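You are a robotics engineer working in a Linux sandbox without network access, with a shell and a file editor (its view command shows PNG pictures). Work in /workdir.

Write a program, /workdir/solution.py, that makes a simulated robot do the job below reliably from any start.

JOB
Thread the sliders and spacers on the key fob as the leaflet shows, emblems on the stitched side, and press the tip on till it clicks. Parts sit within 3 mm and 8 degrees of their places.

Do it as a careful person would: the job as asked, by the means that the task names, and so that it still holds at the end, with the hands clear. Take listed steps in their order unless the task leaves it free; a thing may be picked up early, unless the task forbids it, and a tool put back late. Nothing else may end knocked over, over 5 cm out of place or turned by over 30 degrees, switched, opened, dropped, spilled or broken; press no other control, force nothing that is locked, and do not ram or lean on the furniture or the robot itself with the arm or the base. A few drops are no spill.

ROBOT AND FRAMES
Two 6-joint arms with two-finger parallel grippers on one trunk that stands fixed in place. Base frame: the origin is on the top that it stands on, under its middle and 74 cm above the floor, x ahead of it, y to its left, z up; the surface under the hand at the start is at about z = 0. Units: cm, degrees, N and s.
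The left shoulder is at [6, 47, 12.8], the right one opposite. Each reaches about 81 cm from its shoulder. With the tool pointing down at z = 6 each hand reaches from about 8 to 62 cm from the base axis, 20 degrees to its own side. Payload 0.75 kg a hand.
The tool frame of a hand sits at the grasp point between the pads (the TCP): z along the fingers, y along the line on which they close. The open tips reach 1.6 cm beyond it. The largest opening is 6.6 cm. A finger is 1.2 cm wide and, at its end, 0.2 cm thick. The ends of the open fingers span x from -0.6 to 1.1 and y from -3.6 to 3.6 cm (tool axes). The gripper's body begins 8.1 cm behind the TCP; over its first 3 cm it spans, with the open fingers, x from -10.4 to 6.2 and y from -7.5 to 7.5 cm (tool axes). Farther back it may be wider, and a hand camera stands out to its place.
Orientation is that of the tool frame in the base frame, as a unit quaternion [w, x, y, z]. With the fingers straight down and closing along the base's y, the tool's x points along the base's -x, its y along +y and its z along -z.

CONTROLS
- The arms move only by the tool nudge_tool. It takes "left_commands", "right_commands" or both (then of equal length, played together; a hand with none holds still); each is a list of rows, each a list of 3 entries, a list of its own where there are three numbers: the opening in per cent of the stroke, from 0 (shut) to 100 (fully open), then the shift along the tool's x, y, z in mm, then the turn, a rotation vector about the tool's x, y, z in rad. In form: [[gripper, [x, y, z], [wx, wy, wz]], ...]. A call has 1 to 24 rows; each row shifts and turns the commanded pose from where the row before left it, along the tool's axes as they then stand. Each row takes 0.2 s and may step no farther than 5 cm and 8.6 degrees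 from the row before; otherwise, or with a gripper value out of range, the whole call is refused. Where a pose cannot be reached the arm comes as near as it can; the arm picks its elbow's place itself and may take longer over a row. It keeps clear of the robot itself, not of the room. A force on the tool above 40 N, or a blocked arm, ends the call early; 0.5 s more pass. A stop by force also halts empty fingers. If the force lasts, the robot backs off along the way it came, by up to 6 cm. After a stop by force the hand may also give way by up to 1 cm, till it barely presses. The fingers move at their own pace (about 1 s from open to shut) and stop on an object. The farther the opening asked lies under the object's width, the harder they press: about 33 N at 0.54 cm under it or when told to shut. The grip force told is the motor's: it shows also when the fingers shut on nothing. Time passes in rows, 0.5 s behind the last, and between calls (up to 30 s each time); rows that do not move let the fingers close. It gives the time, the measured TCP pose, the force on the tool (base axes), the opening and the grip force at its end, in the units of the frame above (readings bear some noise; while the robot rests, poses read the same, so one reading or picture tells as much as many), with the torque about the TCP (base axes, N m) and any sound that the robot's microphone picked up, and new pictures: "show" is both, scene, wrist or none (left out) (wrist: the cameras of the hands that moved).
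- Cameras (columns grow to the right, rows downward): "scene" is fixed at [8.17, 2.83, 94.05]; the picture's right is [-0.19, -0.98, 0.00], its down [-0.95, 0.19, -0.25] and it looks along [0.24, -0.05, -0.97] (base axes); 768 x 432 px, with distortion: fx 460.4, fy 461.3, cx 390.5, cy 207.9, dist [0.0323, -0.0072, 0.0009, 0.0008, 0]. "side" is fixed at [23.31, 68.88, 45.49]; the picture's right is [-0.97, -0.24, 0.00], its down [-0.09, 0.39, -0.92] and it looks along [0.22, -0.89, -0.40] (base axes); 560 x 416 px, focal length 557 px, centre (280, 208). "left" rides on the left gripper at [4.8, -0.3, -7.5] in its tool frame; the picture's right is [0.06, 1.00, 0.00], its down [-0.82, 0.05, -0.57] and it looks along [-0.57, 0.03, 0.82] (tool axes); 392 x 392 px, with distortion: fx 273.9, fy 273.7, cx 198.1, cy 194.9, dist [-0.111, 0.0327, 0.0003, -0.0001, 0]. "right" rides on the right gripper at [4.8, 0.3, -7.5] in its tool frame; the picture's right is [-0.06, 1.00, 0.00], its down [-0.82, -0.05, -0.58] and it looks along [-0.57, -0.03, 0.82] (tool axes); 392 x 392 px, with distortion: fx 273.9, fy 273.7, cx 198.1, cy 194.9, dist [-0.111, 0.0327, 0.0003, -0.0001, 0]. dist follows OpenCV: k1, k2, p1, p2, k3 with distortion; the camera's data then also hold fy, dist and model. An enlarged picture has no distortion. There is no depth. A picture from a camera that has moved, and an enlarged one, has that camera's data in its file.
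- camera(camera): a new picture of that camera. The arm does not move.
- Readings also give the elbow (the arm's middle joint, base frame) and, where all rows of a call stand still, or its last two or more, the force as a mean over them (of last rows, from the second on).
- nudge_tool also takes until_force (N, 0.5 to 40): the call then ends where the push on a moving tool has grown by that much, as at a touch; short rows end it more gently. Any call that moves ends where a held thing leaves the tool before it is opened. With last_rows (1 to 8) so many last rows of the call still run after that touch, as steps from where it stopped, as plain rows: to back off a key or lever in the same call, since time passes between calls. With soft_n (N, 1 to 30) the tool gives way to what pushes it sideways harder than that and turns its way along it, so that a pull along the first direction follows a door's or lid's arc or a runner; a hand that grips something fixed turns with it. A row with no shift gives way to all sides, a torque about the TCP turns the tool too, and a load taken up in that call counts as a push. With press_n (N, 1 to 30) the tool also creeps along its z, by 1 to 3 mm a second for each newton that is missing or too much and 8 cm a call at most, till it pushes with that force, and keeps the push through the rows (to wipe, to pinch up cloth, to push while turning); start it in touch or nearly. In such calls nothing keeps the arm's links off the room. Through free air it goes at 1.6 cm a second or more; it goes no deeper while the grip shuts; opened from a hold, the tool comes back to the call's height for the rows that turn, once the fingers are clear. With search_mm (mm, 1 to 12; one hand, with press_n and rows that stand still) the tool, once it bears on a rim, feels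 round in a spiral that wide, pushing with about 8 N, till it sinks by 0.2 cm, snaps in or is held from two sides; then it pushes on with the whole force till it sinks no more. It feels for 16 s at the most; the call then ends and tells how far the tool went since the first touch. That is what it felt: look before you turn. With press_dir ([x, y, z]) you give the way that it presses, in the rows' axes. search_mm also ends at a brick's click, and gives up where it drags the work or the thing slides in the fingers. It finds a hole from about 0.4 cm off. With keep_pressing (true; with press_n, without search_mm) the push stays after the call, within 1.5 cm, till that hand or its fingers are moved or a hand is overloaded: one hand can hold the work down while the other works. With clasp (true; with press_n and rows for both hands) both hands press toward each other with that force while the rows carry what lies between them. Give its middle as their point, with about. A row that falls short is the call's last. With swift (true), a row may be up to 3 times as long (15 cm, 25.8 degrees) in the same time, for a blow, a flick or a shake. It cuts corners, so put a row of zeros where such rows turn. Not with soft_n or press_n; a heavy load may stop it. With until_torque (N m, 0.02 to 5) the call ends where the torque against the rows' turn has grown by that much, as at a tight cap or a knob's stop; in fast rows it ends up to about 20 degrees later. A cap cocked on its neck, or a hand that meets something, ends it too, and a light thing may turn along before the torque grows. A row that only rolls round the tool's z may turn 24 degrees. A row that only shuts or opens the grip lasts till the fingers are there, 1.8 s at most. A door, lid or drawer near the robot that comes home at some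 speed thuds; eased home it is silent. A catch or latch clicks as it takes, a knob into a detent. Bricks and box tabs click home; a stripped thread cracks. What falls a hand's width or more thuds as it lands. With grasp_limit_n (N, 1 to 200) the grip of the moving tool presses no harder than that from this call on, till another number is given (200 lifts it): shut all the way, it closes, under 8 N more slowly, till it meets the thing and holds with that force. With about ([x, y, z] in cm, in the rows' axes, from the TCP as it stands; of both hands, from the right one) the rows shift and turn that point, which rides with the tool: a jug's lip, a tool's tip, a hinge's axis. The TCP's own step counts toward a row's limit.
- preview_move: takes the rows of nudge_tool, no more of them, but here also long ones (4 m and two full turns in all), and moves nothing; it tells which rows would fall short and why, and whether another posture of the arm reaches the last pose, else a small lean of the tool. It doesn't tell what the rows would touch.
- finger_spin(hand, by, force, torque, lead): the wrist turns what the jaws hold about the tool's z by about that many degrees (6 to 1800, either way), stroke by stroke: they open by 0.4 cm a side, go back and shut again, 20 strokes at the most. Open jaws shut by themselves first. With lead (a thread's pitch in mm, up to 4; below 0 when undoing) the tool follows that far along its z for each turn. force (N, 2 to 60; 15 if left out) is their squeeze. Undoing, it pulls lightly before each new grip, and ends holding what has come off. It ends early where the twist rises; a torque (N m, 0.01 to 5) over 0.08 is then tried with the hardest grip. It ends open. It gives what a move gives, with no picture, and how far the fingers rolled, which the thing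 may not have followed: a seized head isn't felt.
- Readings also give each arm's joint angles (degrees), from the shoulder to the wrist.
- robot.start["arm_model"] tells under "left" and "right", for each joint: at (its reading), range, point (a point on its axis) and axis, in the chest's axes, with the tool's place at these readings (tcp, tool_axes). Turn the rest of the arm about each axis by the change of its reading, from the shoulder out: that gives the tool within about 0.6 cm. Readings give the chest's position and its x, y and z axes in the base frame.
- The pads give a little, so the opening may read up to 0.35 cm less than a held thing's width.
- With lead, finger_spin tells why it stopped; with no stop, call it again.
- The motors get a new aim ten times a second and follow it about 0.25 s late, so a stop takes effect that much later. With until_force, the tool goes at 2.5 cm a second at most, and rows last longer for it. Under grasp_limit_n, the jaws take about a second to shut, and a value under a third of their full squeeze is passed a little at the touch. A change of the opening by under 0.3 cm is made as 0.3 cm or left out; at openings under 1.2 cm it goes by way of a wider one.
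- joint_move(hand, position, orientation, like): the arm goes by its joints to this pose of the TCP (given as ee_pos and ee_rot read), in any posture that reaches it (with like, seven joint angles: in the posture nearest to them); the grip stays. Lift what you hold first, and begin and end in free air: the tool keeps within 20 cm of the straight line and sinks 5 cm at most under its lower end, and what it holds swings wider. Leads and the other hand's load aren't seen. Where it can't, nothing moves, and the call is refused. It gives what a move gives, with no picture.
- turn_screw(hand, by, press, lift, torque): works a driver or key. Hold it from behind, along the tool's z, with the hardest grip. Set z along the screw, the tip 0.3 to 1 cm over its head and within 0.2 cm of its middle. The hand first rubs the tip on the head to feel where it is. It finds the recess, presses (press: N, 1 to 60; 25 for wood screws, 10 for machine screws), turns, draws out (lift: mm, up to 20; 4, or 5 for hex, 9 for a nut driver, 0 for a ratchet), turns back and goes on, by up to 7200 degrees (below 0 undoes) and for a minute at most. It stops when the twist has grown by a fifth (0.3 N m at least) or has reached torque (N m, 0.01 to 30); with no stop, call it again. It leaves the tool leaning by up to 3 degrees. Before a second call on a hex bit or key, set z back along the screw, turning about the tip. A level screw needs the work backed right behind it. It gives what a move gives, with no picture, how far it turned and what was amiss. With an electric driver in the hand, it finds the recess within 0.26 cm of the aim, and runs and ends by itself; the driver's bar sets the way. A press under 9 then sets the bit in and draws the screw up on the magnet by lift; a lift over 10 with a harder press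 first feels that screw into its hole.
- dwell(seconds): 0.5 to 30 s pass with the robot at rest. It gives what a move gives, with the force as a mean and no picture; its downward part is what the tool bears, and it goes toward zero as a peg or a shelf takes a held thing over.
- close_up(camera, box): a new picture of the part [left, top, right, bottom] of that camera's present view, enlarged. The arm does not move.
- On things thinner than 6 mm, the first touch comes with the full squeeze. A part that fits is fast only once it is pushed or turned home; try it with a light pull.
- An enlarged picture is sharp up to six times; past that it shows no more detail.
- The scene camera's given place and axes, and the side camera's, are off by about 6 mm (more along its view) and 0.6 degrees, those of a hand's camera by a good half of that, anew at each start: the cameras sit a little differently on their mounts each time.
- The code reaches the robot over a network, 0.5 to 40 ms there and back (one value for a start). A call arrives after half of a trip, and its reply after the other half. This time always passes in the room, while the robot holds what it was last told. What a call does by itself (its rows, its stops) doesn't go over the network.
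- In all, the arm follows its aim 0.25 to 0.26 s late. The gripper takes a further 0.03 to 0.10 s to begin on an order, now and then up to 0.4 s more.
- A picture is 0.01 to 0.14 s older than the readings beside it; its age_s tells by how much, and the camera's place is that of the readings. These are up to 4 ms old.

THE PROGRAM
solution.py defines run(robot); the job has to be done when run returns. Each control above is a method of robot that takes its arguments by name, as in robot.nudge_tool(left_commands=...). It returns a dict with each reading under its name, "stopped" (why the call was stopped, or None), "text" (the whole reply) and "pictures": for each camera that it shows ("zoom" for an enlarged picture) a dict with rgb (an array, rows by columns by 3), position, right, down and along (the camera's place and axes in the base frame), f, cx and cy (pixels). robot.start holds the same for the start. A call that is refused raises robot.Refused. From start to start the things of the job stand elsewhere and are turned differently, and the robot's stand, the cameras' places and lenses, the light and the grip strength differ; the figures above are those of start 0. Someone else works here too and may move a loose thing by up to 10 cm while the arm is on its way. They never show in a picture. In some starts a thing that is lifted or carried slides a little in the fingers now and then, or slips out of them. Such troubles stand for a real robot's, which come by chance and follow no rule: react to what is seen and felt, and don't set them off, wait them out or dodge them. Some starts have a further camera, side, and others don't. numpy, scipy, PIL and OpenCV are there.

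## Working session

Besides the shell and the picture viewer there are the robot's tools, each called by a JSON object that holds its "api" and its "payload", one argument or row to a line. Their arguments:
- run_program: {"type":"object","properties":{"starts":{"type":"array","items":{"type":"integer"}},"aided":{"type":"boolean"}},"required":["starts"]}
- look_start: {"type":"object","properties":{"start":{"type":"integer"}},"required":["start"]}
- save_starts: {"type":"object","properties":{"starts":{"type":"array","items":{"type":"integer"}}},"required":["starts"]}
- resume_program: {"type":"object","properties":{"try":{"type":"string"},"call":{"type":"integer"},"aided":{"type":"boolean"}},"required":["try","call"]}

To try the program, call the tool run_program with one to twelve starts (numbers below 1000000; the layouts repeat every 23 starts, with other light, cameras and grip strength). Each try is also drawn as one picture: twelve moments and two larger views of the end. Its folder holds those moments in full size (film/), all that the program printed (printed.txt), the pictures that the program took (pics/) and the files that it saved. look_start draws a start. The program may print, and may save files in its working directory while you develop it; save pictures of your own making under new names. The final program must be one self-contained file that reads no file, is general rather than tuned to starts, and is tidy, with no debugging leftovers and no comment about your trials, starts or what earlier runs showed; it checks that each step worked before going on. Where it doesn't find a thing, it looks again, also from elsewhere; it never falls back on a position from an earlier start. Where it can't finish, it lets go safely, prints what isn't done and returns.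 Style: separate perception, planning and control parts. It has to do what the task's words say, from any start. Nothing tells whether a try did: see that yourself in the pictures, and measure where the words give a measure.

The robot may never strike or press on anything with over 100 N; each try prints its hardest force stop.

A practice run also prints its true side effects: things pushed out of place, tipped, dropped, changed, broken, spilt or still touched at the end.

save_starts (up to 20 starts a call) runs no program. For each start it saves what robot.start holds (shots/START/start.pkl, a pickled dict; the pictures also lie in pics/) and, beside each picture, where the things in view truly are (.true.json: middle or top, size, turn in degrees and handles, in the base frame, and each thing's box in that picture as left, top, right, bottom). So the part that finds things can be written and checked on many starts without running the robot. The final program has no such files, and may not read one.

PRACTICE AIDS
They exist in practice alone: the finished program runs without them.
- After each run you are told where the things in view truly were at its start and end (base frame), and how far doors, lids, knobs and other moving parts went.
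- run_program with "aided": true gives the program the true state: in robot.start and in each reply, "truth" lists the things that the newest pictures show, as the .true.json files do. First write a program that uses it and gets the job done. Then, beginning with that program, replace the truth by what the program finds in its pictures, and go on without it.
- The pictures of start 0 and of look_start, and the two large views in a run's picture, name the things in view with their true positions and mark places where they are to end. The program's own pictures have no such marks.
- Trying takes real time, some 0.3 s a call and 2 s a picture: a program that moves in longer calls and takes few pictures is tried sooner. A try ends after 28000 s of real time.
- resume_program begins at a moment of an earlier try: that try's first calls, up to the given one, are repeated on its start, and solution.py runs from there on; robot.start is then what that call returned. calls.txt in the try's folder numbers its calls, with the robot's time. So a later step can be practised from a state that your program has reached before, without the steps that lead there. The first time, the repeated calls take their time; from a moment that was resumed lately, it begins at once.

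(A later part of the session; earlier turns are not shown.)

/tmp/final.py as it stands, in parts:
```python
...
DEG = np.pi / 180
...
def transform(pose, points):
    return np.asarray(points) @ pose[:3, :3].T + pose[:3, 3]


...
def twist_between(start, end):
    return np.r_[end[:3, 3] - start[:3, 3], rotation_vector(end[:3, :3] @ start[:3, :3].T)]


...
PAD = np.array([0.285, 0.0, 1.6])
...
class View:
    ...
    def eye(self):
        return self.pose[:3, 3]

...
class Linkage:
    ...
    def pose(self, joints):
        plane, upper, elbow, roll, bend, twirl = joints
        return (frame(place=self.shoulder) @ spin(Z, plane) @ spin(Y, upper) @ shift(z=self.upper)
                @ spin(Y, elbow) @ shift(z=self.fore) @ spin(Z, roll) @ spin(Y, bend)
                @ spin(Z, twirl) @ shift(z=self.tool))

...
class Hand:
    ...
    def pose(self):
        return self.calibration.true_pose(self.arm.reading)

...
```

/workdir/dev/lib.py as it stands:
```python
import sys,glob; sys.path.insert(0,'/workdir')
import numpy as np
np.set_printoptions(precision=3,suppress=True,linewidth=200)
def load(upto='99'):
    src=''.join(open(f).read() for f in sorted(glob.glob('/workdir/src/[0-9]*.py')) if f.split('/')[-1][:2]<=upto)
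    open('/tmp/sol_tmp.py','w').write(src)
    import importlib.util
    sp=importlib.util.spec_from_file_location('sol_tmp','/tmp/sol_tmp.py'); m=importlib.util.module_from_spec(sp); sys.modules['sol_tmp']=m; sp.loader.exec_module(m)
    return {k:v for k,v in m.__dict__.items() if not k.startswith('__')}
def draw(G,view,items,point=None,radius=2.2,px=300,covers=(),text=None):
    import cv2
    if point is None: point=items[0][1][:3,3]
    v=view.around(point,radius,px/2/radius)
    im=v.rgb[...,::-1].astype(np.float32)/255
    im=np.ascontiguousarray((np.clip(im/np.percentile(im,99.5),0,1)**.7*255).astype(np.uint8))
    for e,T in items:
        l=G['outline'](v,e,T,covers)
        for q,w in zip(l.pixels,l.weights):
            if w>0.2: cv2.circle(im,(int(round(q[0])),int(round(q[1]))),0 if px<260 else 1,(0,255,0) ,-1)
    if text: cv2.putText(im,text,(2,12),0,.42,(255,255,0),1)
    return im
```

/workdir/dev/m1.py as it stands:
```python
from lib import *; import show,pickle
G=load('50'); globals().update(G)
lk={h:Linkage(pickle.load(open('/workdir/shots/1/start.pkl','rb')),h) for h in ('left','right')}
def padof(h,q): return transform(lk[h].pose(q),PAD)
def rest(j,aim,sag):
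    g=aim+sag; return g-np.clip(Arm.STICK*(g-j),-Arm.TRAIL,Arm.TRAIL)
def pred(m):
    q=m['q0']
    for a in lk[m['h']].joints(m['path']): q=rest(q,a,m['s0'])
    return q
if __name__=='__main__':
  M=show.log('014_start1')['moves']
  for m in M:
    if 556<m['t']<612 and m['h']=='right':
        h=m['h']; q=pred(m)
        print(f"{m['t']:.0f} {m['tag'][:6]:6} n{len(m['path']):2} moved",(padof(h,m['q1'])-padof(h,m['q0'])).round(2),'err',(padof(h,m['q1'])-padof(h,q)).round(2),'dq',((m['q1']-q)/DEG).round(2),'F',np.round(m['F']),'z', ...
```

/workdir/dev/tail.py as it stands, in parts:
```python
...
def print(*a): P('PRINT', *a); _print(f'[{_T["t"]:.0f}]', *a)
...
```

```bash
cd /workdir && sed -n '/HOLD_FOB/,$p' runs/016_start1/events.txt | grep -v "learn\|settle\|track" | cut -c1-190 | tail -n +89 | grep -v "ADV -"; echo; sed -n '/HOLD_FOB/,$p' runs/016_start10/events.txt | grep -v "learn\|settle\|ADV -" | cut -c1-190 | awk '/track/ && NR>40 {next} {print}'
```

```text
[189 L35 c170]   ADV 0.15 [0 0] -> [ 0.   -0.13 -0.  ] [-0.3 -0.2 -0.7] F [-8.  7. -0.] Fl [ 1.  1. -2.] left moved [ 0.08 -0.09 -0.02]
[191 L35 c171]   ADV 0.75 [0. 0.] -> [ 0.15 -0.13 -0.04] [-0.1  0.2 -1.4] F [-12.   6.   1.] Fl [2. 0. 0.] left moved [ 0.17 -0.21 -0.03]
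[191 L36 c172]   LOOK [0.22 0.03 0.04] [-0.   0.6 -1.9] F [-11.   7.   1.] Fl [ 2. -0.  0.] fob z 4.87 tilt [ 0.7 -0.1] sd [0.02 0.09 0.05]
[191 L36 c172]   BACK OFF
[193 L37 c174]   LOOK [-3.   -0.19  0.25] [-0.1  1.4 -1.7] F [10. -9. -3.] Fl [ 1.  0. -2.] fob z 4.69 tilt [ 1.5 -0. ] sd [0.02 0.11 0.05]
[196 L38 c178]   LOOK [-1.49  0.24  0.09] [-0.1  0.1 -0.1] F [-8.  6.  2.] Fl [ 0. -0. -1.] fob z 4.67 tilt [ 1.6 -0.1] sd [0.01 0.08 0.04]
[199 L39 c181]   LOOK [-0.26  0.03  0.12] [-0.3  0.1 -0.2] F [-7.  6.  0.] Fl [-1. -0. -1.] fob z 4.67 tilt [ 1.7 -0.1] sd [0.02 0.08 0.04]
[201 L39 c182]   ADV 0.15 [0.   0.12] -> [ 0.04 -0.11  0.1 ] [-0.4  0.2 -0.5] F [-9.  7.  1.] Fl [ 1. -1. -1.] left moved [ 0.04 -0.07 -0.01]
[202 L39 c183]   ADV 0.75 [0.   0.06] -> [ 0.2  -0.11  0.06] [-0.4  0.4 -1.1] F [-12.   8.   1.] Fl [ 3. -1. -1.] left moved [ 0.15 -0.22 -0.  ]
[202 L40 c184]   LOOK [0.18 0.03 0.07] [-0.4  0.4 -1.3] F [-12.   8.   1.] Fl [ 3. -1. -1.] fob z 4.65 tilt [ 1.8 -0.1] sd [0.02 0.09 0.05]
[202 L40 c184]   BACK OFF
[204 L41 c186]   LOOK [-2.76 -0.21  0.28] [-0.2  0.6 -0.9] F [ 9. -9. -3.] Fl [ 0.  0. -0.] fob z 4.5 tilt [ 2.2 -0.2] sd [0.02 0.1  0.05]
[208 L42 c190]   LOOK [-1.42 -0.03 -0.12] [-0.4 -0.2  0.1] F [-8.  7.  0.] Fl [ 1.  1. -0.] fob z 4.48 tilt [ 2.3 -0.2] sd [0.01 0.08 0.04]
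[211 L43 c193]   LOOK [-0.24  0.16 -0.07] [-0.4 -0.   0.1] F [-8.  7.  0.] Fl [-1.  0. -0.] fob z 4.48 tilt [ 2.3 -0.3] sd [0.01 0.08 0.04]
[211 L43 c193]   BACK OFF
[213 L44 c195]   LOOK [-3.02  0.51 -0.18] [-0.  -0.2 -0.1] F [ 8. -9. -3.] Fl [ 0. -0. -1.] fob z 4.5 tilt [ 2.3 -0.2] sd [0.02 0.11 0.05]
[217 L45 c199]   LOOK [-1.29  0.23 -0.03] [ 0.4  0.  -0.1] F [-7.  6.  1.] Fl [-0. -0.  1.] fob z 4.49 tilt [ 2.3 -0.3] sd [0.01 0.08 0.04]
[219 L46 c202]   LOOK [-0.35  0.1   0.08] [ 0.3  0.1 -0.3] F [-8.  7.  1.] Fl [ 1.  0. -1.] fob z 4.5 tilt [ 2.4 -0.3] sd [0.02 0.08 0.04]
[221 L46 c203]   ADV 0.15 [0.12 0.  ] -> [-0.15  0.   -0.07] [ 0.3  0.2 -0.1] F [-8.  6.  1.] Fl [-1.  0. -0.] left moved [ 0.02 -0.03 -0.  ]
[222 L46 c204]   ADV 0.75 [0.06 0.  ] -> [-0.14 -0.   -0.2 ] [ 0.   0.9 -1.2] F [-14.   7.   1.] Fl [ 4. -2. -1.] left moved [ 0.38 -0.47 -0.05]
[222 L47 c205]   LOOK [-0.1   0.15 -0.13] [ 0.1  1.1 -1.3] F [-14.   7.   1.] Fl [ 4. -2. -1.] fob z 4.37 tilt [ 2.8 -0.4] sd [0.02 0.08 0.04]
[222 L47 c205]   BACK OFF
[225 L48 c207]   LOOK [-2.46 -0.45 -0.2 ] [-0.2  1.  -0.7] F [ 9. -7. -6.] Fl [ 1. -0. -1.] fob z 4.37 tilt [ 2.8 -0.2] sd [0.02 0.1  0.05]
[228 L49 c211]   LOOK [-1.42  0.12  0.49] [-0.5 -0.4 -0. ] F [-7.  6.  1.] Fl [-1.  0. -1.] fob z 4.38 tilt [ 2.9 -0.2] sd [0.01 0.09 0.04]
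[232 L50 c214]   LOOK [-0.35 -0.1  -0.1 ] [-0.5 -0.4 -0.1] F [-8.  6.  1.] Fl [ 0.  0. -1.] fob z 4.39 tilt [ 2.9 -0.2] sd [0.01 0.08 0.04]
[233 L50 c215]   ADV 0.15 [-0.12  0.  ] -> [-0.15 -0.36 -0.03] [-0.9 -0.2 -0.5] F [-10.   7.   1.] Fl [ 1. -0. -0.] left moved [ 0.12 -0.17  0.01]
[234 L50 c216]   ADV 0.75 [-0.06  0.  ] -> [-0.18 -0.37 -0.03] [-0.9  0.3 -1.3] F [-13.   7.   1.] Fl [ 4. -1. -1.] left moved [ 0.24 -0.27 -0.06]
[234 L51 c217]   LOOK [-0.15 -0.24 -0.01] [-0.9  0.2 -1.5] F [-13.   7.   1.] Fl [ 4. -1. -1.] fob z 4.32 tilt [ 3.1 -0.3] sd [0.02 0.09 0.04]
[234 L51 c217]   BACK OFF
[237 L52 c219]   LOOK [-2.76 -0.69 -0.05] [-0.7 -0.1 -0.8] F [ 9. -9. -4.] Fl [ 1. -0. -1.] fob z 4.35 tilt [ 3.  -0.3] sd [0.02 0.12 0.05]
[237 L52 c219]   BACK OFF
[238 L52 c220] PRINT Looking again, as the silver tip does not go on the strap.
[254 L52 c232] FREE_FOB
[265 L52 c240] PRINT threaded 3 sim 265.2 cpu 40 real 602 looks 52 calls 240

[38 L4 c28] HOLD_FOB
[46 L5 c32]    track 0.88 len 30.9 [ 0.48  0.05 -0.14] [-0.3 -0.5 -0.3] chi 0.5
[48 L6 c34]    track 0.87 len 27.9 [-0.06  0.06  0.09] [-0.2  1.  -0.1] chi 1.3
[51 L6 c36]    close 2.2 2.21 22.8
[52 L7 c38]    track 0.86 len 22.5 [-0.12  0.14  0.09] [ 0.3  0.3 -0.3] chi 0.7
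[52 L7 c38] APPROACH right lean 28 open 3.7 cost 0.1 brass spacer [ 40.57 -11.63   1.95]
[56 L8 c41]    sight brass spacer merit 12.7 share 0.98 [ 0.96  0.03 -0.01] [ 0.3 -0.1 -1.2] reach 1.4
[56 L8 c41] APPROACH right lean 28 open 3.7 cost 0.1 brass spacer [ 41.53 -11.6    1.95]
[59 L9 c45]    sight brass spacer merit 12.7 share 0.98 [ 0.03  0.04 -0.01] [ 0.4 -0.7 -0.3] reach 1.4
[59 L9 c45] TAKE right lean 28 open 3.7 cost 0.1 brass spacer [ 41.53 -11.6    1.95]
[63 L9 c48]    close 2.3 2.25 22.5
[64 L9 c49] THREAD
[68 L10 c53]    track 0.97 len 8.4 [-0.07 -0.    0.04] [-0.1 -0.1 -0. ] chi 0.2
[68 L10 c53]    track 0.35 len 22.0 [-0.2  -0.11 -0.33] [ 0.   0.2 -0.8] chi 1.8
[68 L10 c53]    track 0.67 len 15.0 [ 0.24 -1.49 -0.09] [ 0.5 -0.4 -0.6] chi 6.4
[68 L10 c53]   LOOK [-3.21  1.39 -0.18] [-0.4  0.2  0.7] F [ 1. -0.  4.] Fl [-2. -2. -5.] fob z 4.18 tilt [ 0.4 -0.5] sd [0.06 0.31 0.15]
[72 L11 c57]    track 0.95 len 8.4 [-0.04 -0.    0.03] [-0.1 -0.2  0.1] chi 0.1
[72 L11 c57]    track 0.89 len 23.0 [-0.03  0.09  0.04] [ 0.1 -0.1 -1. ] chi 6.8
[72 L11 c57]   LOOK [-1.56 -0.02 -0.08] [0.1 0.4 1. ] F [-7.  5.  2.] Fl [-2. -2. -4.] fob z 4.32 tilt [ 0.5 -0.3] sd [0.02 0.13 0.08]
[75 L12 c60]    track 0.97 len 8.3 [-0.03 -0.    0.02] [-0.  -0.1  0. ] chi 0.1
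[75 L12 c60]    track 0.89 len 20.5 [-0.06  0.07  0.02] [-0.2 -0.1 -0.2] chi 1.8
[75 L12 c60]   LOOK [-0.22 -0.25 -0.08] [-0.   0.3  0.9] F [-8.  5.  0.] Fl [-1. -2. -4.] fob z 4.38 tilt [ 0.4 -0.4] sd [0.02 0.1  0.06]
[75 L12 c60]   BACK OFF
[77 L13 c62]    track 0.97 len 8.5 [-0.02 -0.    0.02] [-0.1 -0.1  0. ] chi 0.0
[77 L13 c62]    track 0.89 len 21.3 [ 0.03 -0.13  0.04] [-0.3 -0.3 -0.3] chi 1.5
[77 L13 c62]   LOOK [-3.16 -0.17 -0.08] [0.2 0.6 1.1] F [ 8. -7. -3.] Fl [-2. -2. -4.] fob z 4.46 tilt [ 0.7 -0.5] sd [0.02 0.13 0.06]
[80 L14 c66]    track 0.95 len 8.4 [-0.02  0.    0.02] [-0. -0. -0.] chi 0.0
[80 L14 c66]    track 0.9 len 23.2 [-0.01  0.11 -0.08] [-0.1  0.2 -0. ] chi 4.7
[80 L14 c66]   LOOK [-1.38 -0.12  0.01] [ 0.4 -0.1 -0.2] F [-6.  4.  2.] Fl [-2. -1. -3.] fob z 4.46 tilt [ 0.5 -0.6] sd [0.02 0.1  0.06]
[83 L15 c69]    track 0.97 len 8.3 [-0.01 -0.    0.01] [ 0. -0.  0.] chi 0.0
[83 L15 c69]    track 0.9 len 20.2 [-0.04  0.04  0.  ] [-0.1  0.1  0.1] chi 0.7
[83 L15 c69]   LOOK [-0.27 -0.11 -0.05] [ 0.3 -0.1 -0.3] F [-7.  4.  2.] Fl [-2. -1. -3.] fob z 4.49 tilt [ 0.5 -0.7] sd [0.02 0.09 0.05]
[84 L15 c70]   ADV 0.15 [0 0] -> [ 0.17  0.16 -0.  ] [ 0.3 -0.2 -0.3] F [-8.  4.  2.] Fl [-2. -2. -4.] left moved [-0.01  0.01  0.02]
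[85 L15 c71]   ADV 0.75 [0. 0.] -> [ 0.69  0.11 -0.04] [-0.  -0.3 -0.6] F [-8.  5.  1.] Fl [-2. -1. -2.] left moved [ 0.02 -0.03  0.01]
[85 L16 c72]    track 0.95 len 8.3 [-0.01  0.    0.01] [ 0.  -0.3  0. ] chi 0.0
[85 L16 c72]    track 0.9 len 22.1 [-0.27  0.06 -0.08] [-0.  -0.4  0. ] chi 7.1
[85 L16 c72]   LOOK [ 0.93 -0.02 -0.01] [ 0.1  0.  -0.6] F [-8.  5.  1.] Fl [-2. -1. -2.] fob z 4.44 tilt [ 0.7 -0.5] sd [0.02 0.08 0.06]
[87 L16 c73]   ADV 1.9000000000000001 [-0.02 -0.01] -> [1.89 0.11 0.04] [-0.2 -0.1 -0.9] F [-7.  5.  1.] Fl [-1. -2. -4.] left moved [ 0.06 -0.09 -0.  ]
[90 L16 c75]   CHECK 1.09
[90 L17 c76]    track 0.77 len 44.3 [0.01 0.16 0.05] [ 0.6 -0.5  0.4] chi 1.6
[90 L17 c76]    part share 0.93
[90 L17 c76]   CHECKED bare 0.73 gap 0.25 fob z 4.52
[90 L17 c76] APPROACH right lean 28 open 3.7 cost 0.2 brass spacer [44.05 -4.75  1.95]
[94 L18 c79]    sight brass spacer merit 12.5 share 0.96 [0.65 0.37 0.16] [-0.1  0.2  0.3] reach 1.4
[94 L18 c79] TAKE right lean 28 open 3.7 cost 0.2 brass spacer [44.14 -4.71  1.95]
[102 L18 c88]    close 2.3 2.25 23.0
[103 L18 c89] THREAD
[108 L19 c93]   LOOK [-2.92  0.04  0.04] [ 0.4 -0.3 -0.5] F [1. 0. 4.] Fl [-1. -1. -1.] fob z 4.6 tilt [ 0.6 -0.4] sd [0.02 0.13 0.07]
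[111 L20 c97]   LOOK [-1.4  -0.19 -0.06] [-0.3 -0.3  0.1] F [-7.  4.  0.] Fl [-1.  0. -1.] fob z 4.58 tilt [ 0.5 -0.4] sd [0.02 0.09 0.05]
[114 L21 c100]   LOOK [-0.26 -0.14 -0.06] [-0.3 -0.4  0.1] F [-7.  5.  1.] Fl [-2. -1. -1.] fob z 4.63 tilt [ 0.5 -0.4] sd [0.02 0.08 0.05]
[115 L21 c101]   ADV 0.15 [0 0] -> [ 0.05 -0.1  -0.02] [-0.3 -0.4  0.1] F [-9.  4.  1.] Fl [-1. -0. -2.] left moved [-0.  0.  0.]
[116 L21 c102]   ADV 0.75 [0. 0.] -> [ 0.06 -0.05 -0.04] [-0.1 -0.  -0.6] F [-11.   5.   0.] Fl [ 1. -2. -1.] left moved [ 0.29 -0.32 -0.07]
[116 L22 c103]   LOOK [ 0.08 -0.19 -0.06] [-0.1 -0.  -0.6] F [-11.   5.   0.] Fl [ 1. -2. -1.] fob z 4.51 tilt [ 0.7 -0.8] sd [0.02 0.09 0.05]
[116 L22 c103]   BACK OFF
[119 L23 c105]   LOOK [-2.84 -0.37 -0.28] [-0.1 -0.2 -0.1] F [ 9. -6. -3.] Fl [-0. -0. -2.] fob z 4.6 tilt [ 0.5 -0.6] sd [0.02 0.11 0.05]
[122 L24 c109]   LOOK [-1.33 -0.18  0.31] [-0.9 -0.3  0. ] F [-6.  5.  3.] Fl [ 0. -0. -1.] fob z 4.59 tilt [ 0.6 -0.6] sd [0.02 0.09 0.05]
[125 L25 c112]   LOOK [-0.24 -0.21 -0.06] [-0.9 -0.5 -0.1] F [-7.  5.  1.] Fl [ 0. -0. -1.] fob z 4.58 tilt [ 0.6 -0.6] sd [0.02 0.08 0.05]
[125 L25 c112]   BACK OFF
[127 L26 c114]   LOOK [-2.97 -0.24 -0.09] [-0.8 -0.4  0.1] F [ 8. -5. -4.] Fl [-1. -0. -0.] fob z 4.63 tilt [ 0.8 -0.6] sd [0.02 0.11 0.05]
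[131 L27 c118]   LOOK [-1.41 -0.31  0.05] [ 0.1  0.3 -0.1] F [-8.  5.  0.] Fl [-0. -0. -1.] fob z 4.63 tilt [ 0.7 -0.5] sd [0.02 0.08 0.05]
[133 L28 c121]   LOOK [-0.17 -0.3   0.15] [ 0.   0.2 -0.2] F [-7.  6. -0.] Fl [-0. -0.  0.] fob z 4.62 tilt [ 0.7 -0.5] sd [0.02 0.08 0.05]
[133 L28 c121]   BACK OFF
[136 L29 c123]   LOOK [-3.12 -0.11  0.09] [0.2 0.2 0. ] F [ 9. -6. -4.] Fl [ 1. -2. -1.] fob z 4.66 tilt [ 0.6 -0.4] sd [0.02 0.11 0.05]
[139 L30 c127]   LOOK [-1.32 -0.31 -0.15] [-0.5 -0.2 -0.2] F [-7.  5.  0.] Fl [ 0.  1. -1.] fob z 4.68 tilt [ 0.5 -0.3] sd [0.02 0.08 0.05]
[142 L31 c130]   LOOK [-0.22 -0.2  -0.1 ] [-0.6 -0.2 -0.2] F [-7.  5.  1.] Fl [-0.  1. -1.] fob z 4.68 tilt [ 0.5 -0.3] sd [0.02 0.08 0.05]
[142 L31 c130]   BACK OFF
[144 L32 c132]   LOOK [-2.89 -0.03 -0.24] [-0.4  0.1 -0.2] F [ 8. -6. -4.] Fl [ 1. -0. -1.] fob z 4.73 tilt [ 0.7 -0.4] sd [0.02 0.11 0.05]
[147 L33 c136]   LOOK [-1.54 -0.04 -0.08] [ 0.4  0.2 -0. ] F [-6.  5.  2.] Fl [ 0. -1. -1.] fob z 4.7 tilt [ 0.6 -0.4] sd [0.02 0.08 0.05]
[149 L34 c139]   LOOK [-0.31 -0.13 -0.08] [ 0.2  0.1 -0.1] F [-7.  5.  0.] Fl [0. 0. 0.] fob z 4.71 tilt [ 0.5 -0.3] sd [0.02 0.08 0.05]
[149 L34 c139]   BACK OFF
[152 L35 c141]   LOOK [-3.05 -0.18 -0.09] [ 0.4  0.2 -0.1] F [ 8. -7. -4.] Fl [-0.  1. -1.] fob z 4.75 tilt [ 0.6 -0.4] sd [0.02 0.11 0.05]
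[155 L36 c145]   LOOK [-1.46 -0.14 -0.03] [0.3 0.3 0. ] F [-7.  4.  1.] Fl [-0.  0. -1.] fob z 4.72 tilt [ 0.6 -0.4] sd [0.02 0.08 0.05]
[157 L37 c148]   LOOK [-0.33 -0.31 -0.06] [ 0.   0.2 -0.1] F [-7.  5.  1.] Fl [1. 1. 0.] fob z 4.73 tilt [ 0.5 -0.3] sd [0.02 0.08 0.05]
[157 L37 c148]   BACK OFF
[160 L38 c150]   LOOK [-2.99 -0.28 -0.21] [0.2 0.2 0.2] F [ 9. -7. -3.] Fl [-1.  1. -0.] fob z 4.73 tilt [ 0.5 -0.3] sd [0.02 0.11 0.05]
[160 L38 c150]   BACK OFF
[161 L38 c151] PRINT Looking again, as the brass spacer does not go on the strap.
[176 L38 c160] FREE_FOB
[187 L38 c167] PRINT threaded 1 sim 186.9 cpu 31 real 408 looks 38 calls 167
```

```bash
cd /workdir && cat > dev/r1.py <<'EOF'
from m1 import *
for run in ('016_start1','016_start10'):
    D=show.log(run); M=D['moves']; E=D['events']
    out=[]
    for i,l in enumerate(D['looks']):
        h=l['h']
        # the move just before
        t=[e[0] for e in E if e[1]==i+1]
        if not t: continue
        ms=[m for m in M if m['h']==h and m['t']<=t[0]+1e-6]
        if not ms: continue
        m=ms[-1]; d=twist_between(lk[h].pose(m['q1']),l['reading'])
        pd=transform(l['reading'],PAD)-padof(h,m['q1'])
        if h=='right': out.append(np.r_[pd,d[3:]/DEG])
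        if l['tag'] in('check',) : print(i+1,[ (t['name'],t['centre']) for t in l['truth'] if 'slider key' in t['name']], l['strap'][:3,3])
    out=np.array(out); print(out[:14]); print(out.mean(0),out.std(0))
EOF
cd dev && OMP_NUM_THREADS=1 python3 r1.py
```

```text
13 [('slider key fob', [32.9, 3.4, 4.7])] [32.085 -4.321  4.936]
19 [('slider key fob', [33.0, 3.4, 4.8])] [32.062 -4.285  5.063]
28 [('slider key fob', [33.0, 3.4, 4.9])] [32.16  -4.38   5.141]
[[-0.    -0.002 -0.     0.     0.002 -0.022]
 [ 0.056 -0.136 -0.038 -0.222  0.08  -0.107]
 [-0.048  0.033 -0.016 -0.088 -0.01  -0.2  ]
 [-0.157  0.    -0.007  0.009  0.044 -0.073]
 [-0.14   0.017  0.015  0.011  0.068 -0.138]
 [-0.13  -0.025  0.019  0.046  0.01  -0.157]
 [-0.131 -0.022 -0.008  0.066 -0.025 -0.142]
 [-0.128 -0.018  0.005  0.021  0.035 -0.144]
 [-0.047 -0.003  0.011 -0.023 -0.021 -0.153]
 [-0.118  0.026 -0.002  0.145  0.075 -0.12 ]
 [-0.122  0.016 -0.01   0.1    0.017 -0.124]
 [-0.106  0.025  0.034  0.037  0.009 -0.1  ]
 [-0.151 -0.018  0.01   0.004  0.008 -0.139]
 [-0.111  0.012  0.036  0.03   0.085 -0.047]]
[-0.115 -0.005  0.014  0.024  0.033 -0.108] [0.038 0.025 0.02  0.063 0.036 0.055]
17 [('slider key fob', [31.4, -0.4, 4.4])] [30.824 -9.964  4.459]
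[[-0.001 -0.003  0.015 -0.007 -0.004  0.001]
 [ 0.091  0.119  0.052 -0.048 -0.173 -0.029]
 [ 0.088  0.004 -0.021  0.001  0.041 -0.044]
 [ 0.082 -0.027 -0.021 -0.033  0.087  0.039]
 [ 0.124 -0.016 -0.044 -0.111  0.091  0.072]
 [ 0.112 -0.025 -0.043 -0.113  0.112  0.078]
 [ 0.1   -0.015  0.018 -0.06   0.085 -0.045]
 [ 0.093 -0.024 -0.007 -0.     0.064  0.049]
 [ 0.091 -0.008 -0.051 -0.063  0.113  0.136]
 [ 0.096 -0.025 -0.029 -0.143  0.117  0.043]
 [ 0.082 -0.01  -0.052 -0.027  0.119  0.055]
 [ 0.097  0.006 -0.017 -0.102  0.093  0.106]
 [ 0.142 -0.004 -0.062 -0.15   0.064  0.005]
 [ 0.1   -0.021  0.004 -0.031  0.088  0.012]]
[ 0.097 -0.009 -0.025 -0.073  0.075  0.037] [0.023 0.027 0.024 0.047 0.058 0.047]
```

```bash
cd /workdir && cat > dev/r2.py <<'EOF'
from m1 import *
for run in ('016_start1','016_start10','014_start1','014_start3','014_start8'):
  D=show.log(run); M=D['moves']; E=D['events']
  for H in ('right','left'):
    A=[];B=[];Br=[]
    for i,l in enumerate(D['looks']):
        h=l['h']
        t=[e[0] for e in E if e[1]==i+1]
        if not t or h!=H: continue
        ms=[m for m in M if m['h']==h and m['t']<=t[0]+1e-6]
        if len(ms)<2: continue
        T=lk[h].pose(ms[-1]['q1']); d=twist_between(T,l['reading'])
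        A.append(np.c_[T[:3,:3],np.eye(3)]); B.append(d[:3]); Br.append(d[3:]/DEG)
    if len(A)<8: continue
    A=np.vstack(A)
    for nm,b in (('pos',np.concatenate(B)),('rot',np.concatenate(Br))):
      r=[]
      for cols in ([0,1,2],[3,4,5],range(6)):
        x=np.linalg.lstsq(A[:,cols],b,rcond=0.05)[0]; r.append((x.round(3),(b-A[:,cols]@x).std().round(3)))
      print(run,H,nm,len(B),*r)
D=show.log('016_start1'); M=D['moves']
print('left moves')
for m in M:
    if m['h']=='left' and 40<m['t']<56: print(round(m['t']),padof('left',m['q1']),'aim',padof('left',m['a1']),m['F'],'sag',(m['s0']/DEG).round(2))
for run in ('016_start1','016_start10'):
  M=show.log(run)['moves']; print(run)
  for m in M:
    if m['h']=='right' and m['tag']=='thread' and 100<m['t']<160:
        print(f"{m['t']:.0f} n{len(m['path']):2}",'pad-aim',(padof('right',m['q1'])-padof('right',m['a1'])).round(2),'q-a',((m['q1']-m['a1'])/DEG).round(2),'da',((m['a1']-m['a0'])/DEG).round(2))
EOF
cd dev && OMP_NUM_THREADS=1 python3 r2.py
```

```text
016_start1 right pos 46 (array([ 0.004,  0.12 , -0.016]), np.float64(0.023)) (array([-0.118, -0.006,  0.014]), np.float64(0.027)) (array([-0.068,  0.089,  0.002, -0.042, -0.072, -0.018]), np.float64(0.017))
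016_start1 right rot 46 (array([ 0.022, -0.037,  0.113]), np.float64(0.05)) (array([ 0.024,  0.034, -0.11 ]), np.float64(0.052)) (array([ 0.033, -0.125,  0.054, -0.091,  0.048, -0.042]), np.float64(0.046))
016_start10 right pos 32 (array([ 0.014, -0.098,  0.022]), np.float64(0.028)) (array([ 0.102, -0.008, -0.025]), np.float64(0.023)) (array([ 0.077, -0.015,  0.001,  0.099,  0.054,  0.014]), np.float64(0.016))
016_start10 right rot 32 (array([-0.087,  0.084,  0.005]), np.float64(0.044)) (array([-0.075,  0.077,  0.038]), np.float64(0.05)) (array([-0.135,  0.026,  0.015, -0.07 , -0.04 , -0.016]), np.float64(0.041))
014_start1 right pos 183 (array([ 0.004,  0.123, -0.019]), np.float64(0.019)) (array([-0.123, -0.009,  0.017]), np.float64(0.02)) (array([-0.084,  0.077,  0.016, -0.053, -0.092, -0.013]), np.float64(0.015))
014_start1 right rot 183 (array([ 0.012, -0.028,  0.11 ]), np.float64(0.046)) (array([ 0.023,  0.044, -0.102]), np.float64(0.047)) (array([ 0.038, -0.124,  0.046, -0.095,  0.062, -0.04 ]), np.float64(0.045))
014_start1 left pos 26 (array([-0.139,  0.029,  0.007]), np.float64(0.069)) (array([-0.086, -0.074,  0.043]), np.float64(0.097)) (array([-0.167,  0.093, -0.042, -0.153, -0.067, -0.037]), np.float64(0.016))
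014_start1 left rot 26 (array([-0.057, -0.05 , -0.048]), np.float64(0.066)) (array([-0.075,  0.026,  0.053]), np.float64(0.064)) (array([-0.092, -0.031, -0.061, -0.086,  0.039, -0.024]), np.float64(0.043))
014_start3 right pos 63 (array([ 0.101, -0.1  , -0.052]), np.float64(0.035)) (array([ 0.113, -0.098,  0.006]), np.float64(0.038)) (array([0.149, 0.022, 0.056, 0.139, 0.004, 0.112]), np.float64(0.015))
014_start3 right rot 63 (array([-0.063, -0.022,  0.047]), np.float64(0.046)) (array([ 0.013,  0.072, -0.021]), np.float64(0.05)) (array([-0.074, -0.057, -0.043, -0.042,  0.027, -0.085]), np.float64(0.045))
014_start3 left pos 31 (array([ 0.007,  0.113, -0.008]), np.float64(0.103)) (array([ 0.136, -0.064,  0.018]), np.float64(0.085)) (array([ 0.09 ,  0.134, -0.028,  0.139, -0.139,  0.014]), np.float64(0.015))
014_start3 left rot 31 (array([0.021, 0.001, 0.061]), np.float64(0.053)) (array([-0.022,  0.014, -0.066]), np.float64(0.05)) (array([ 0.001, -0.003,  0.039, -0.021,  0.024, -0.03 ]), np.float64(0.049))
014_start8 right pos 152 (array([-0.133, -0.079,  0.033]), np.float64(0.023)) (array([0.085, 0.128, 0.033]), np.float64(0.025)) (array([-0.056, -0.08 ,  0.01 ,  0.005,  0.083,  0.017]), np.float64(0.017))
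014_start8 right rot 152 (array([ 0.022, -0.058, -0.056]), np.float64(0.048)) (array([ 0.055, -0.042,  0.035]), np.float64(0.052)) (array([ 0.072, -0.045, -0.063,  0.018,  0.049,  0.017]), np.float64(0.047))
014_start8 left pos 29 (array([ 0.116, -0.076, -0.081]), np.float64(0.058)) (array([0.082, 0.108, 0.026]), np.float64(0.092)) (array([ 0.117, -0.102, -0.037,  0.107,  0.091,  0.018]), np.float64(0.016))
014_start8 left rot 29 (array([ 0.083, -0.016, -0.059]), np.float64(0.056)) (array([0.006, 0.063, 0.02 ]), np.float64(0.073)) (array([ 0.067, -0.02 , -0.105,  0.011,  0.028, -0.06 ]), np.float64(0.05))
left moves
46 [32.675  7.867  6.166] aim [32.59   7.89   6.572] [9.2, -7.0, -3.6] sag [ 0.13  0.08  0.07 -0.09  0.13  0.29]
47 [32.548  7.834  4.663] aim [32.533  8.105  4.189] [0.6, 0.3, 4.5] sag [ 0.07  0.12 -0.07  0.25  0.19 -0.2 ]
49 [31.642  7.161  3.367] aim [31.458  7.303  2.803] [1.4, 0.0, 4.9] sag [ 0.06  0.24  0.32 -0.87 -0.25  1.  ]
50 [31.702  7.077  1.896] aim [31.517  7.353  1.261] [-0.3, -0.9, 3.9] sag [-0.05  0.17  0.17 -0.08 -0.13  0.34]
52 [31.683  7.089  1.881] aim [31.517  7.353  1.261] [-2.0, 0.4, 3.6] sag [-0.04  0.11  0.1   0.41 -0.07 -0.18]
53 [31.782  7.047  3.722] aim [31.941  6.795  4.622] [0.2, -1.4, -8.5] sag [-0.04  0.11  0.1   0.41 -0.07 -0.18]
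016_start1
102 n 5 pad-aim [-0.1   0.27 -0.39] q-a [ 0.25  0.82 -0.46  0.14  0.12  0.29] da [  9.37 -15.87  26.42  15.94  -2.91 -35.72]
103 n 3 pad-aim [-0.09  0.32  0.75] q-a [ 0.27 -0.66 -0.45  0.    0.47  0.2 ] da [-0.58  3.76  0.84  1.7  -1.94 -2.56]
104 n 1 pad-aim [-0.24 -0.14  0.32] q-a [ 0.01 -0.72  0.47  0.2   0.26  0.13] da [ 1.01  0.95 -2.35 -1.15  0.77  1.76]
105 n 3 pad-aim [-0.08 -0.2   0.37] q-a [-0.15 -0.73  0.39  0.06  0.23  0.25] da [ 0.63  0.77 -1.21 -0.46  0.13  1.04]
106 n 3 pad-aim [-0.08 -0.21  0.34] q-a [-0.16 -0.61  0.2  -0.05  0.54  0.3 ] da [ 0.66  0.47 -0.66 -0.34 -0.1   0.9 ]
108 n 3 pad-aim [ 0.   -0.18  0.3 ] q-a [-0.2  -0.56  0.29  0.12  0.19  0.13] da [ 0.41  0.84 -1.37 -0.43  0.3   0.84]
109 n 3 pad-aim [-0.05 -0.09  0.27] q-a [-0.08 -0.43  0.11  0.02  0.29  0.35] da [ 0.7   0.41 -0.75 -0.44  0.03  1.05]
111 n 2 pad-aim [-0.04 -0.01  0.3 ] q-a [ 0.   -0.39  0.03 -0.01  0.19  0.43] da [ 0.13  0.52 -0.91 -0.25  0.3   0.42]
112 n 3 pad-aim [ 0.06 -0.16  0.26] q-a [-0.24 -0.4   0.1   0.1   0.33  0.14] da [ 0.58  0.56 -0.92 -0.41  0.1   0.93]
114 n 6 pad-aim [-0.01 -0.16  0.25] q-a [-0.14 -0.43  0.17 -0.01  0.31 -0.03] da [ 1.06  1.67 -2.7  -0.93  0.53  1.93]
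115 n 2 pad-aim [-0.12 -0.06  0.29] q-a [ 0.06 -0.45  0.11 -0.13  0.3   0.25] da [0. 0. 0. 0. 0. 0.]
117 n 5 pad-aim [-0.32 -0.07 -1.06] q-a [0.2  1.05 0.17 0.02 0.23 0.24] da [-0.13 -3.91 -3.29 -2.64  5.48  3.4 ]
130 n 2 pad-aim [-0.23 -0.03 -1.74] q-a [ 0.1   1.85 -0.59 -0.03  0.73  0.19] da [-0.   -0.67 -2.33 -0.61  3.    1.18]
132 n 7 pad-aim [ 0.3   0.1  -0.38] q-a [-0.29  1.2  -1.17 -0.22  0.93  0.08] da [  0.87 -30.4   52.2   10.2  -17.76 -21.34]
133 n 3 pad-aim [0.32 0.08 0.63] q-a [-0.28 -0.41 -0.62 -0.15  0.55 -0.19] da [ 0.17  3.51  1.03  1.46 -2.32 -1.74]
134 n 2 pad-aim [ 0.11 -0.12  0.29] q-a [-0.23 -0.35 -0.09 -0.15  0.4  -0.08] da [ 0.41  1.22 -2.61 -0.85  0.91  1.5 ]
136 n 3 pad-aim [-0.08 -0.16  0.25] q-a [-0.14 -0.43  0.11  0.01  0.54 -0.26] da [ 0.47  0.7  -0.83 -0.24 -0.09  0.64]
137 n 3 pad-aim [ 0.07 -0.18  0.27] q-a [-0.25 -0.43  0.08 -0.04  0.36 -0.37] da [ 0.25  0.74 -1.27 -0.4   0.35  0.69]
138 n 3 pad-aim [-0.08 -0.15  0.15] q-a [-0.13 -0.35  0.24  0.17  0.26 -0.54] da [ 0.69  0.7  -1.09 -0.48  0.06  1.09]
140 n 3 pad-aim [ 0.   -0.16  0.22] q-a [-0.14 -0.44  0.23 -0.04  0.16 -0.16] da [ 0.43  0.48 -1.15 -0.54  0.41  0.99]
142 n 6 pad-aim [-0.12  0.18 -0.35] q-a [ 0.16  0.87 -0.77 -0.2   0.82  0.29] da [-2.68 -4.92  6.48  2.39 -1.26 -4.62]
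143 n 1 pad-aim [-0.13 -0.15  0.43] q-a [-0.17 -0.73  0.28  0.31  0.5  -0.12] da [ 0.76  2.41 -2.15 -0.63  0.26  0.53]
144 n 3 pad-aim [-0.13 -0.22  0.37] q-a [-0.24 -0.75  0.44  0.42  0.42 -0.39] da [ 0.43  0.82 -0.99 -0.26 -0.03  0.63]
145 n 3 pad-aim [-0.23 -0.13  0.26] q-a [-0.06 -0.58  0.42  0.44  0.32 -0.35] da [ 0.49  0.57 -1.03 -0.45  0.2   0.92]
147 n 3 pad-aim [-0.18 -0.17  0.2 ] q-a [-0.12 -0.68  0.8   0.72 -0.26 -0.6 ] da [ 0.27  0.78 -1.35 -0.43  0.39  0.75]
148 n 3 pad-aim [-0.04 -0.14  0.24] q-a [-0.18 -0.58  0.57  0.56 -0.22 -0.69] da [ 0.71  0.46 -0.93 -0.54  0.12  1.17]
150 n 2 pad-aim [-0.01 -0.18  0.2 ] q-a [-0.23 -0.53  0.54  0.52 -0.15 -0.53] da [ 0.4   0.55 -0.71 -0.25 -0.02  0.59]
151 n 3 pad-aim [ 0.05 -0.2   0.11] q-a [-0.3  -0.4   0.55  0.62 -0.25 -0.72] da [ 0.72  0.53 -1.02 -0.55  0.14  1.2 ]
153 n 5 pad-aim [ 0.1  -0.23  0.14] q-a [-0.34 -0.4   0.41  0.35 -0.03 -0.5 ] da [ 0.98  1.51 -2.44 -0.9   0.44  1.82]
154 n 2 pad-aim [-0.07 -0.14  0.14] q-a [-0.08 -0.46  0.51  0.27 -0.17 -0.22] da [0. 0. 0. 0. 0. 0.]
156 n 5 pad-aim [-0.14 -0.16 -1.19] q-a [-0.02  1.2   0.18  0.05  0.14 -0.03] da [-0.07 -4.02 -2.61 -2.48  4.69  3.49]
016_start10
104 n 2 pad-aim [-0.15 -0.2  -1.75] q-a [-0.13  1.37  0.75  0.24 -0.37 -0.26] da [-0.   -0.9  -1.97 -0.45  2.56  1.64]
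106 n 8 pad-aim [ 0.11  0.   -0.31] q-a [-0.15  0.63 -0.27  0.06  0.16 -0.36] da [  7.5  -37.62  62.05   2.21 -38.5   21.21]
108 n 4 pad-aim [-0.04  0.18  0.52] q-a [ 0.19 -0.55 -0.34 -0.47  0.44  0.71] da [-0.36  4.55  1.75  4.07 -3.52 -4.58]
109 n 1 pad-aim [-0.03 -0.29  0.17] q-a [-0.32 -0.62  0.58  0.36  0.02 -0.4 ] da [ 0.88  0.84 -2.17 -1.64  0.34  1.58]
110 n 3 pad-aim [-0.13 -0.32  0.14] q-a [-0.26 -0.63  0.59  0.16  0.22 -0.23] da [ 0.7   0.51 -0.49 -0.28 -0.35  0.83]
111 n 2 pad-aim [-0.09 -0.31  0.08] q-a [-0.2  -0.58  0.68  0.17 -0.1  -0.19] da [ 0.39  0.63 -1.02 -0.53  0.14  0.9 ]
113 n 3 pad-aim [-0.11 -0.27  0.07] q-a [-0.21 -0.49  0.55  0.25  0.1  -0.28] da [ 0.79  0.42 -0.76 -0.67 -0.08  1.35]
114 n 3 pad-aim [-0.12 -0.25  0.07] q-a [-0.16 -0.52  0.66  0.38 -0.12 -0.31] da [ 0.34  0.73 -1.06 -0.45  0.12  0.77]
115 n 2 pad-aim [ 0.02 -0.36  0.03] q-a [-0.35 -0.47  0.63  0.24 -0.09 -0.32] da [ 0.57  0.32 -0.61 -0.53 -0.01  1.02]
116 n 3 pad-aim [ 0.43 -0.79 -0.11] q-a [-1.04 -0.46  0.85  0.1  -0.15 -0.61] da [ 0.76  0.77 -1.2  -0.75  0.01  1.41]
119 n 7 pad-aim [-0.09  0.09 -0.51] q-a [ 0.03  0.89 -0.23  0.43  0.17 -0.56] da [-4.34 -4.77  6.51  3.05 -0.16 -6.5 ]
120 n 1 pad-aim [-0.1  -0.39 -0.79] q-a [-0.14  0.65  0.49 -0.36 -0.16  0.25] da [ 1.19  0.03 -1.62 -1.54  0.7   2.37]
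121 n 3 pad-aim [-0.16 -0.34 -0.27] q-a [-0.16 -0.04  0.43 -0.31  0.28  0.18] da [ 0.66  0.67 -0.61 -0.25 -0.36  0.75]
122 n 3 pad-aim [-0.13 -0.28  0.04] q-a [-0.02 -0.47  0.43 -0.62  0.12  0.52] da [ 0.34  1.15 -0.43  0.48 -0.75 -0.33]
124 n 3 pad-aim [-0.17 -0.32  0.04] q-a [-0.03 -0.51  0.45 -0.73  0.28  0.55] da [ 0.71  0.78 -0.42 -0.01 -0.62  0.5 ]
125 n 3 pad-aim [-0.11 -0.32  0.05] q-a [-0.06 -0.51  0.5  -0.63  0.09  0.64] da [ 0.4   0.92 -1.27 -0.54  0.11  0.9 ]
127 n 6 pad-aim [ 0.08  0.12 -0.41] q-a [ 0.05  0.87 -0.44 -0.11  0.05  0.  ] da [-3.15 -4.46  5.53  2.7   0.15 -5.22]
128 n 1 pad-aim [-0.02 -0.21  0.1 ] q-a [-0.11 -0.44  0.37 -0.26 -0.07  0.2 ] da [ 0.87  2.25 -2.49 -1.35  1.35  2.37]
130 n 3 pad-aim [-0.02 -0.26  0.13] q-a [-0.16 -0.51  0.37 -0.35  0.1   0.36] da [ 0.44  0.44 -1.   -0.69  0.25  1.13]
131 n 2 pad-aim [ 0.06 -0.24  0.12] q-a [-0.24 -0.37  0.2  -0.35  0.18  0.21] da [ 0.51  0.63 -0.85 -0.42 -0.05  0.86]
132 n 3 pad-aim [-0.07 -0.32  0.01] q-a [-0.2  -0.36  0.33 -0.44  0.37  0.34] da [ 0.94  0.31 -0.63 -0.7  -0.16  1.49]
133 n 3 pad-aim [ 0.05 -0.23  0.08] q-a [-0.19 -0.33  0.23 -0.3   0.11  0.19] da [ 0.35  1.   -1.61 -0.68  0.36  1.05]
136 n 6 pad-aim [-0.12  0.03 -0.39] q-a [ 0.14  0.65 -0.25 -0.31  0.32  0.32] da [-3.37 -4.48  5.59  2.74  0.1  -5.45]
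137 n 1 pad-aim [-0.15 -0.4   0.11] q-a [-0.31 -0.76  0.88  0.35 -0.   -0.63] da [ 1.13  2.26 -1.77 -0.51 -0.71  1.15]
138 n 3 pad-aim [-0.18 -0.34  0.07] q-a [-0.12 -0.69  0.85  0.12 -0.17 -0.31] da [ 0.71  0.71 -0.79 -0.38 -0.26  0.95]
139 n 2 pad-aim [-0.   -0.27  0.07] q-a [-0.24 -0.48  0.59  0.21 -0.2  -0.41] da [ 0.34  0.33 -0.71 -0.5   0.16  0.83]
140 n 3 pad-aim [-0.07 -0.34  0.01] q-a [-0.26 -0.46  0.61  0.1   0.03 -0.47] da [ 0.87  0.25 -0.45 -0.57 -0.23  1.28]
142 n 3 pad-aim [-0.04 -0.29  0.08] q-a [-0.21 -0.55  0.65  0.17 -0.19 -0.43] da [ 0.4   0.93 -1.4  -0.61  0.21  1.  ]
144 n 6 pad-aim [-0.11  0.11 -0.5 ] q-a [ 0.34  0.73 -0.03 -0.13 -0.4   0.14] da [-3.18 -4.33  5.43  2.91  0.09 -5.36]
145 n 1 pad-aim [-0.13 -0.23 -0.06] q-a [ 0.03 -0.48  0.89  0.23 -0.73 -0.31] da [ 0.57  2.01 -2.31 -0.8   1.    1.23]
146 n 2 pad-aim [ 0.01 -0.2   0.08] q-a [-0.17 -0.36  0.34 -0.02 -0.04 -0.08] da [ 0.69  0.25 -0.65 -0.62  0.01  1.23]
147 n 2 pad-aim [-0.04 -0.29  0.02] q-a [-0.3  -0.34  0.42  0.17  0.18 -0.32] da [ 0.6   0.52 -0.44 -0.19 -0.34  0.65]
148 n 3 pad-aim [-0.12 -0.18  0.08] q-a [-0.02 -0.39  0.32 -0.27  0.14  0.31] da [ 0.89  0.61 -1.09 -0.8  -0.01  1.58]
149 n 2 pad-aim [-0.02 -0.19  0.05] q-a [-0.15 -0.29  0.29 -0.05  0.08 -0.18] da [ 0.16  0.86 -1.02 -0.22  0.07  0.37]
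152 n 6 pad-aim [-0.02  0.08 -0.46] q-a [ 0.22  0.71 -0.1  -0.19 -0.34  0.18] da [-3.38 -4.16  4.89  2.44  0.76 -5.09]
153 n 1 pad-aim [-0.22 -0.34  0.04] q-a [-0.17 -0.59  0.7   0.09  0.18 -0.09] da [ 1.17  1.89 -1.73 -0.88 -0.61  1.54]
154 n 3 pad-aim [ 0.03 -0.26  0.11] q-a [-0.29 -0.4   0.31 -0.07  0.16 -0.06] da [ 0.41  0.77 -1.14 -0.49  0.11  0.87]
155 n 2 pad-aim [-0.15 -0.26  0.09] q-a [-0.11 -0.45  0.32 -0.37  0.42  0.42] da [ 0.67  0.25 -0.22 -0.26 -0.33  0.78]
156 n 3 pad-aim [-0.04 -0.22  0.05] q-a [-0.14 -0.34  0.34 -0.16  0.08  0.29] da [ 0.62  0.7  -1.11 -0.63  0.05  1.18]
157 n 2 pad-aim [-0.04 -0.26  0.02] q-a [-0.21 -0.34  0.41 -0.02  0.09 -0.06] da [ 0.45  0.62 -0.93 -0.46  0.06  0.86]
160 n 6 pad-aim [ 0.05  0.11 -0.52] q-a [ 0.12  0.94 -0.28 -0.01 -0.25 -0.1 ] da [-3.28 -4.13  5.04  2.47  0.59 -5.17]
```

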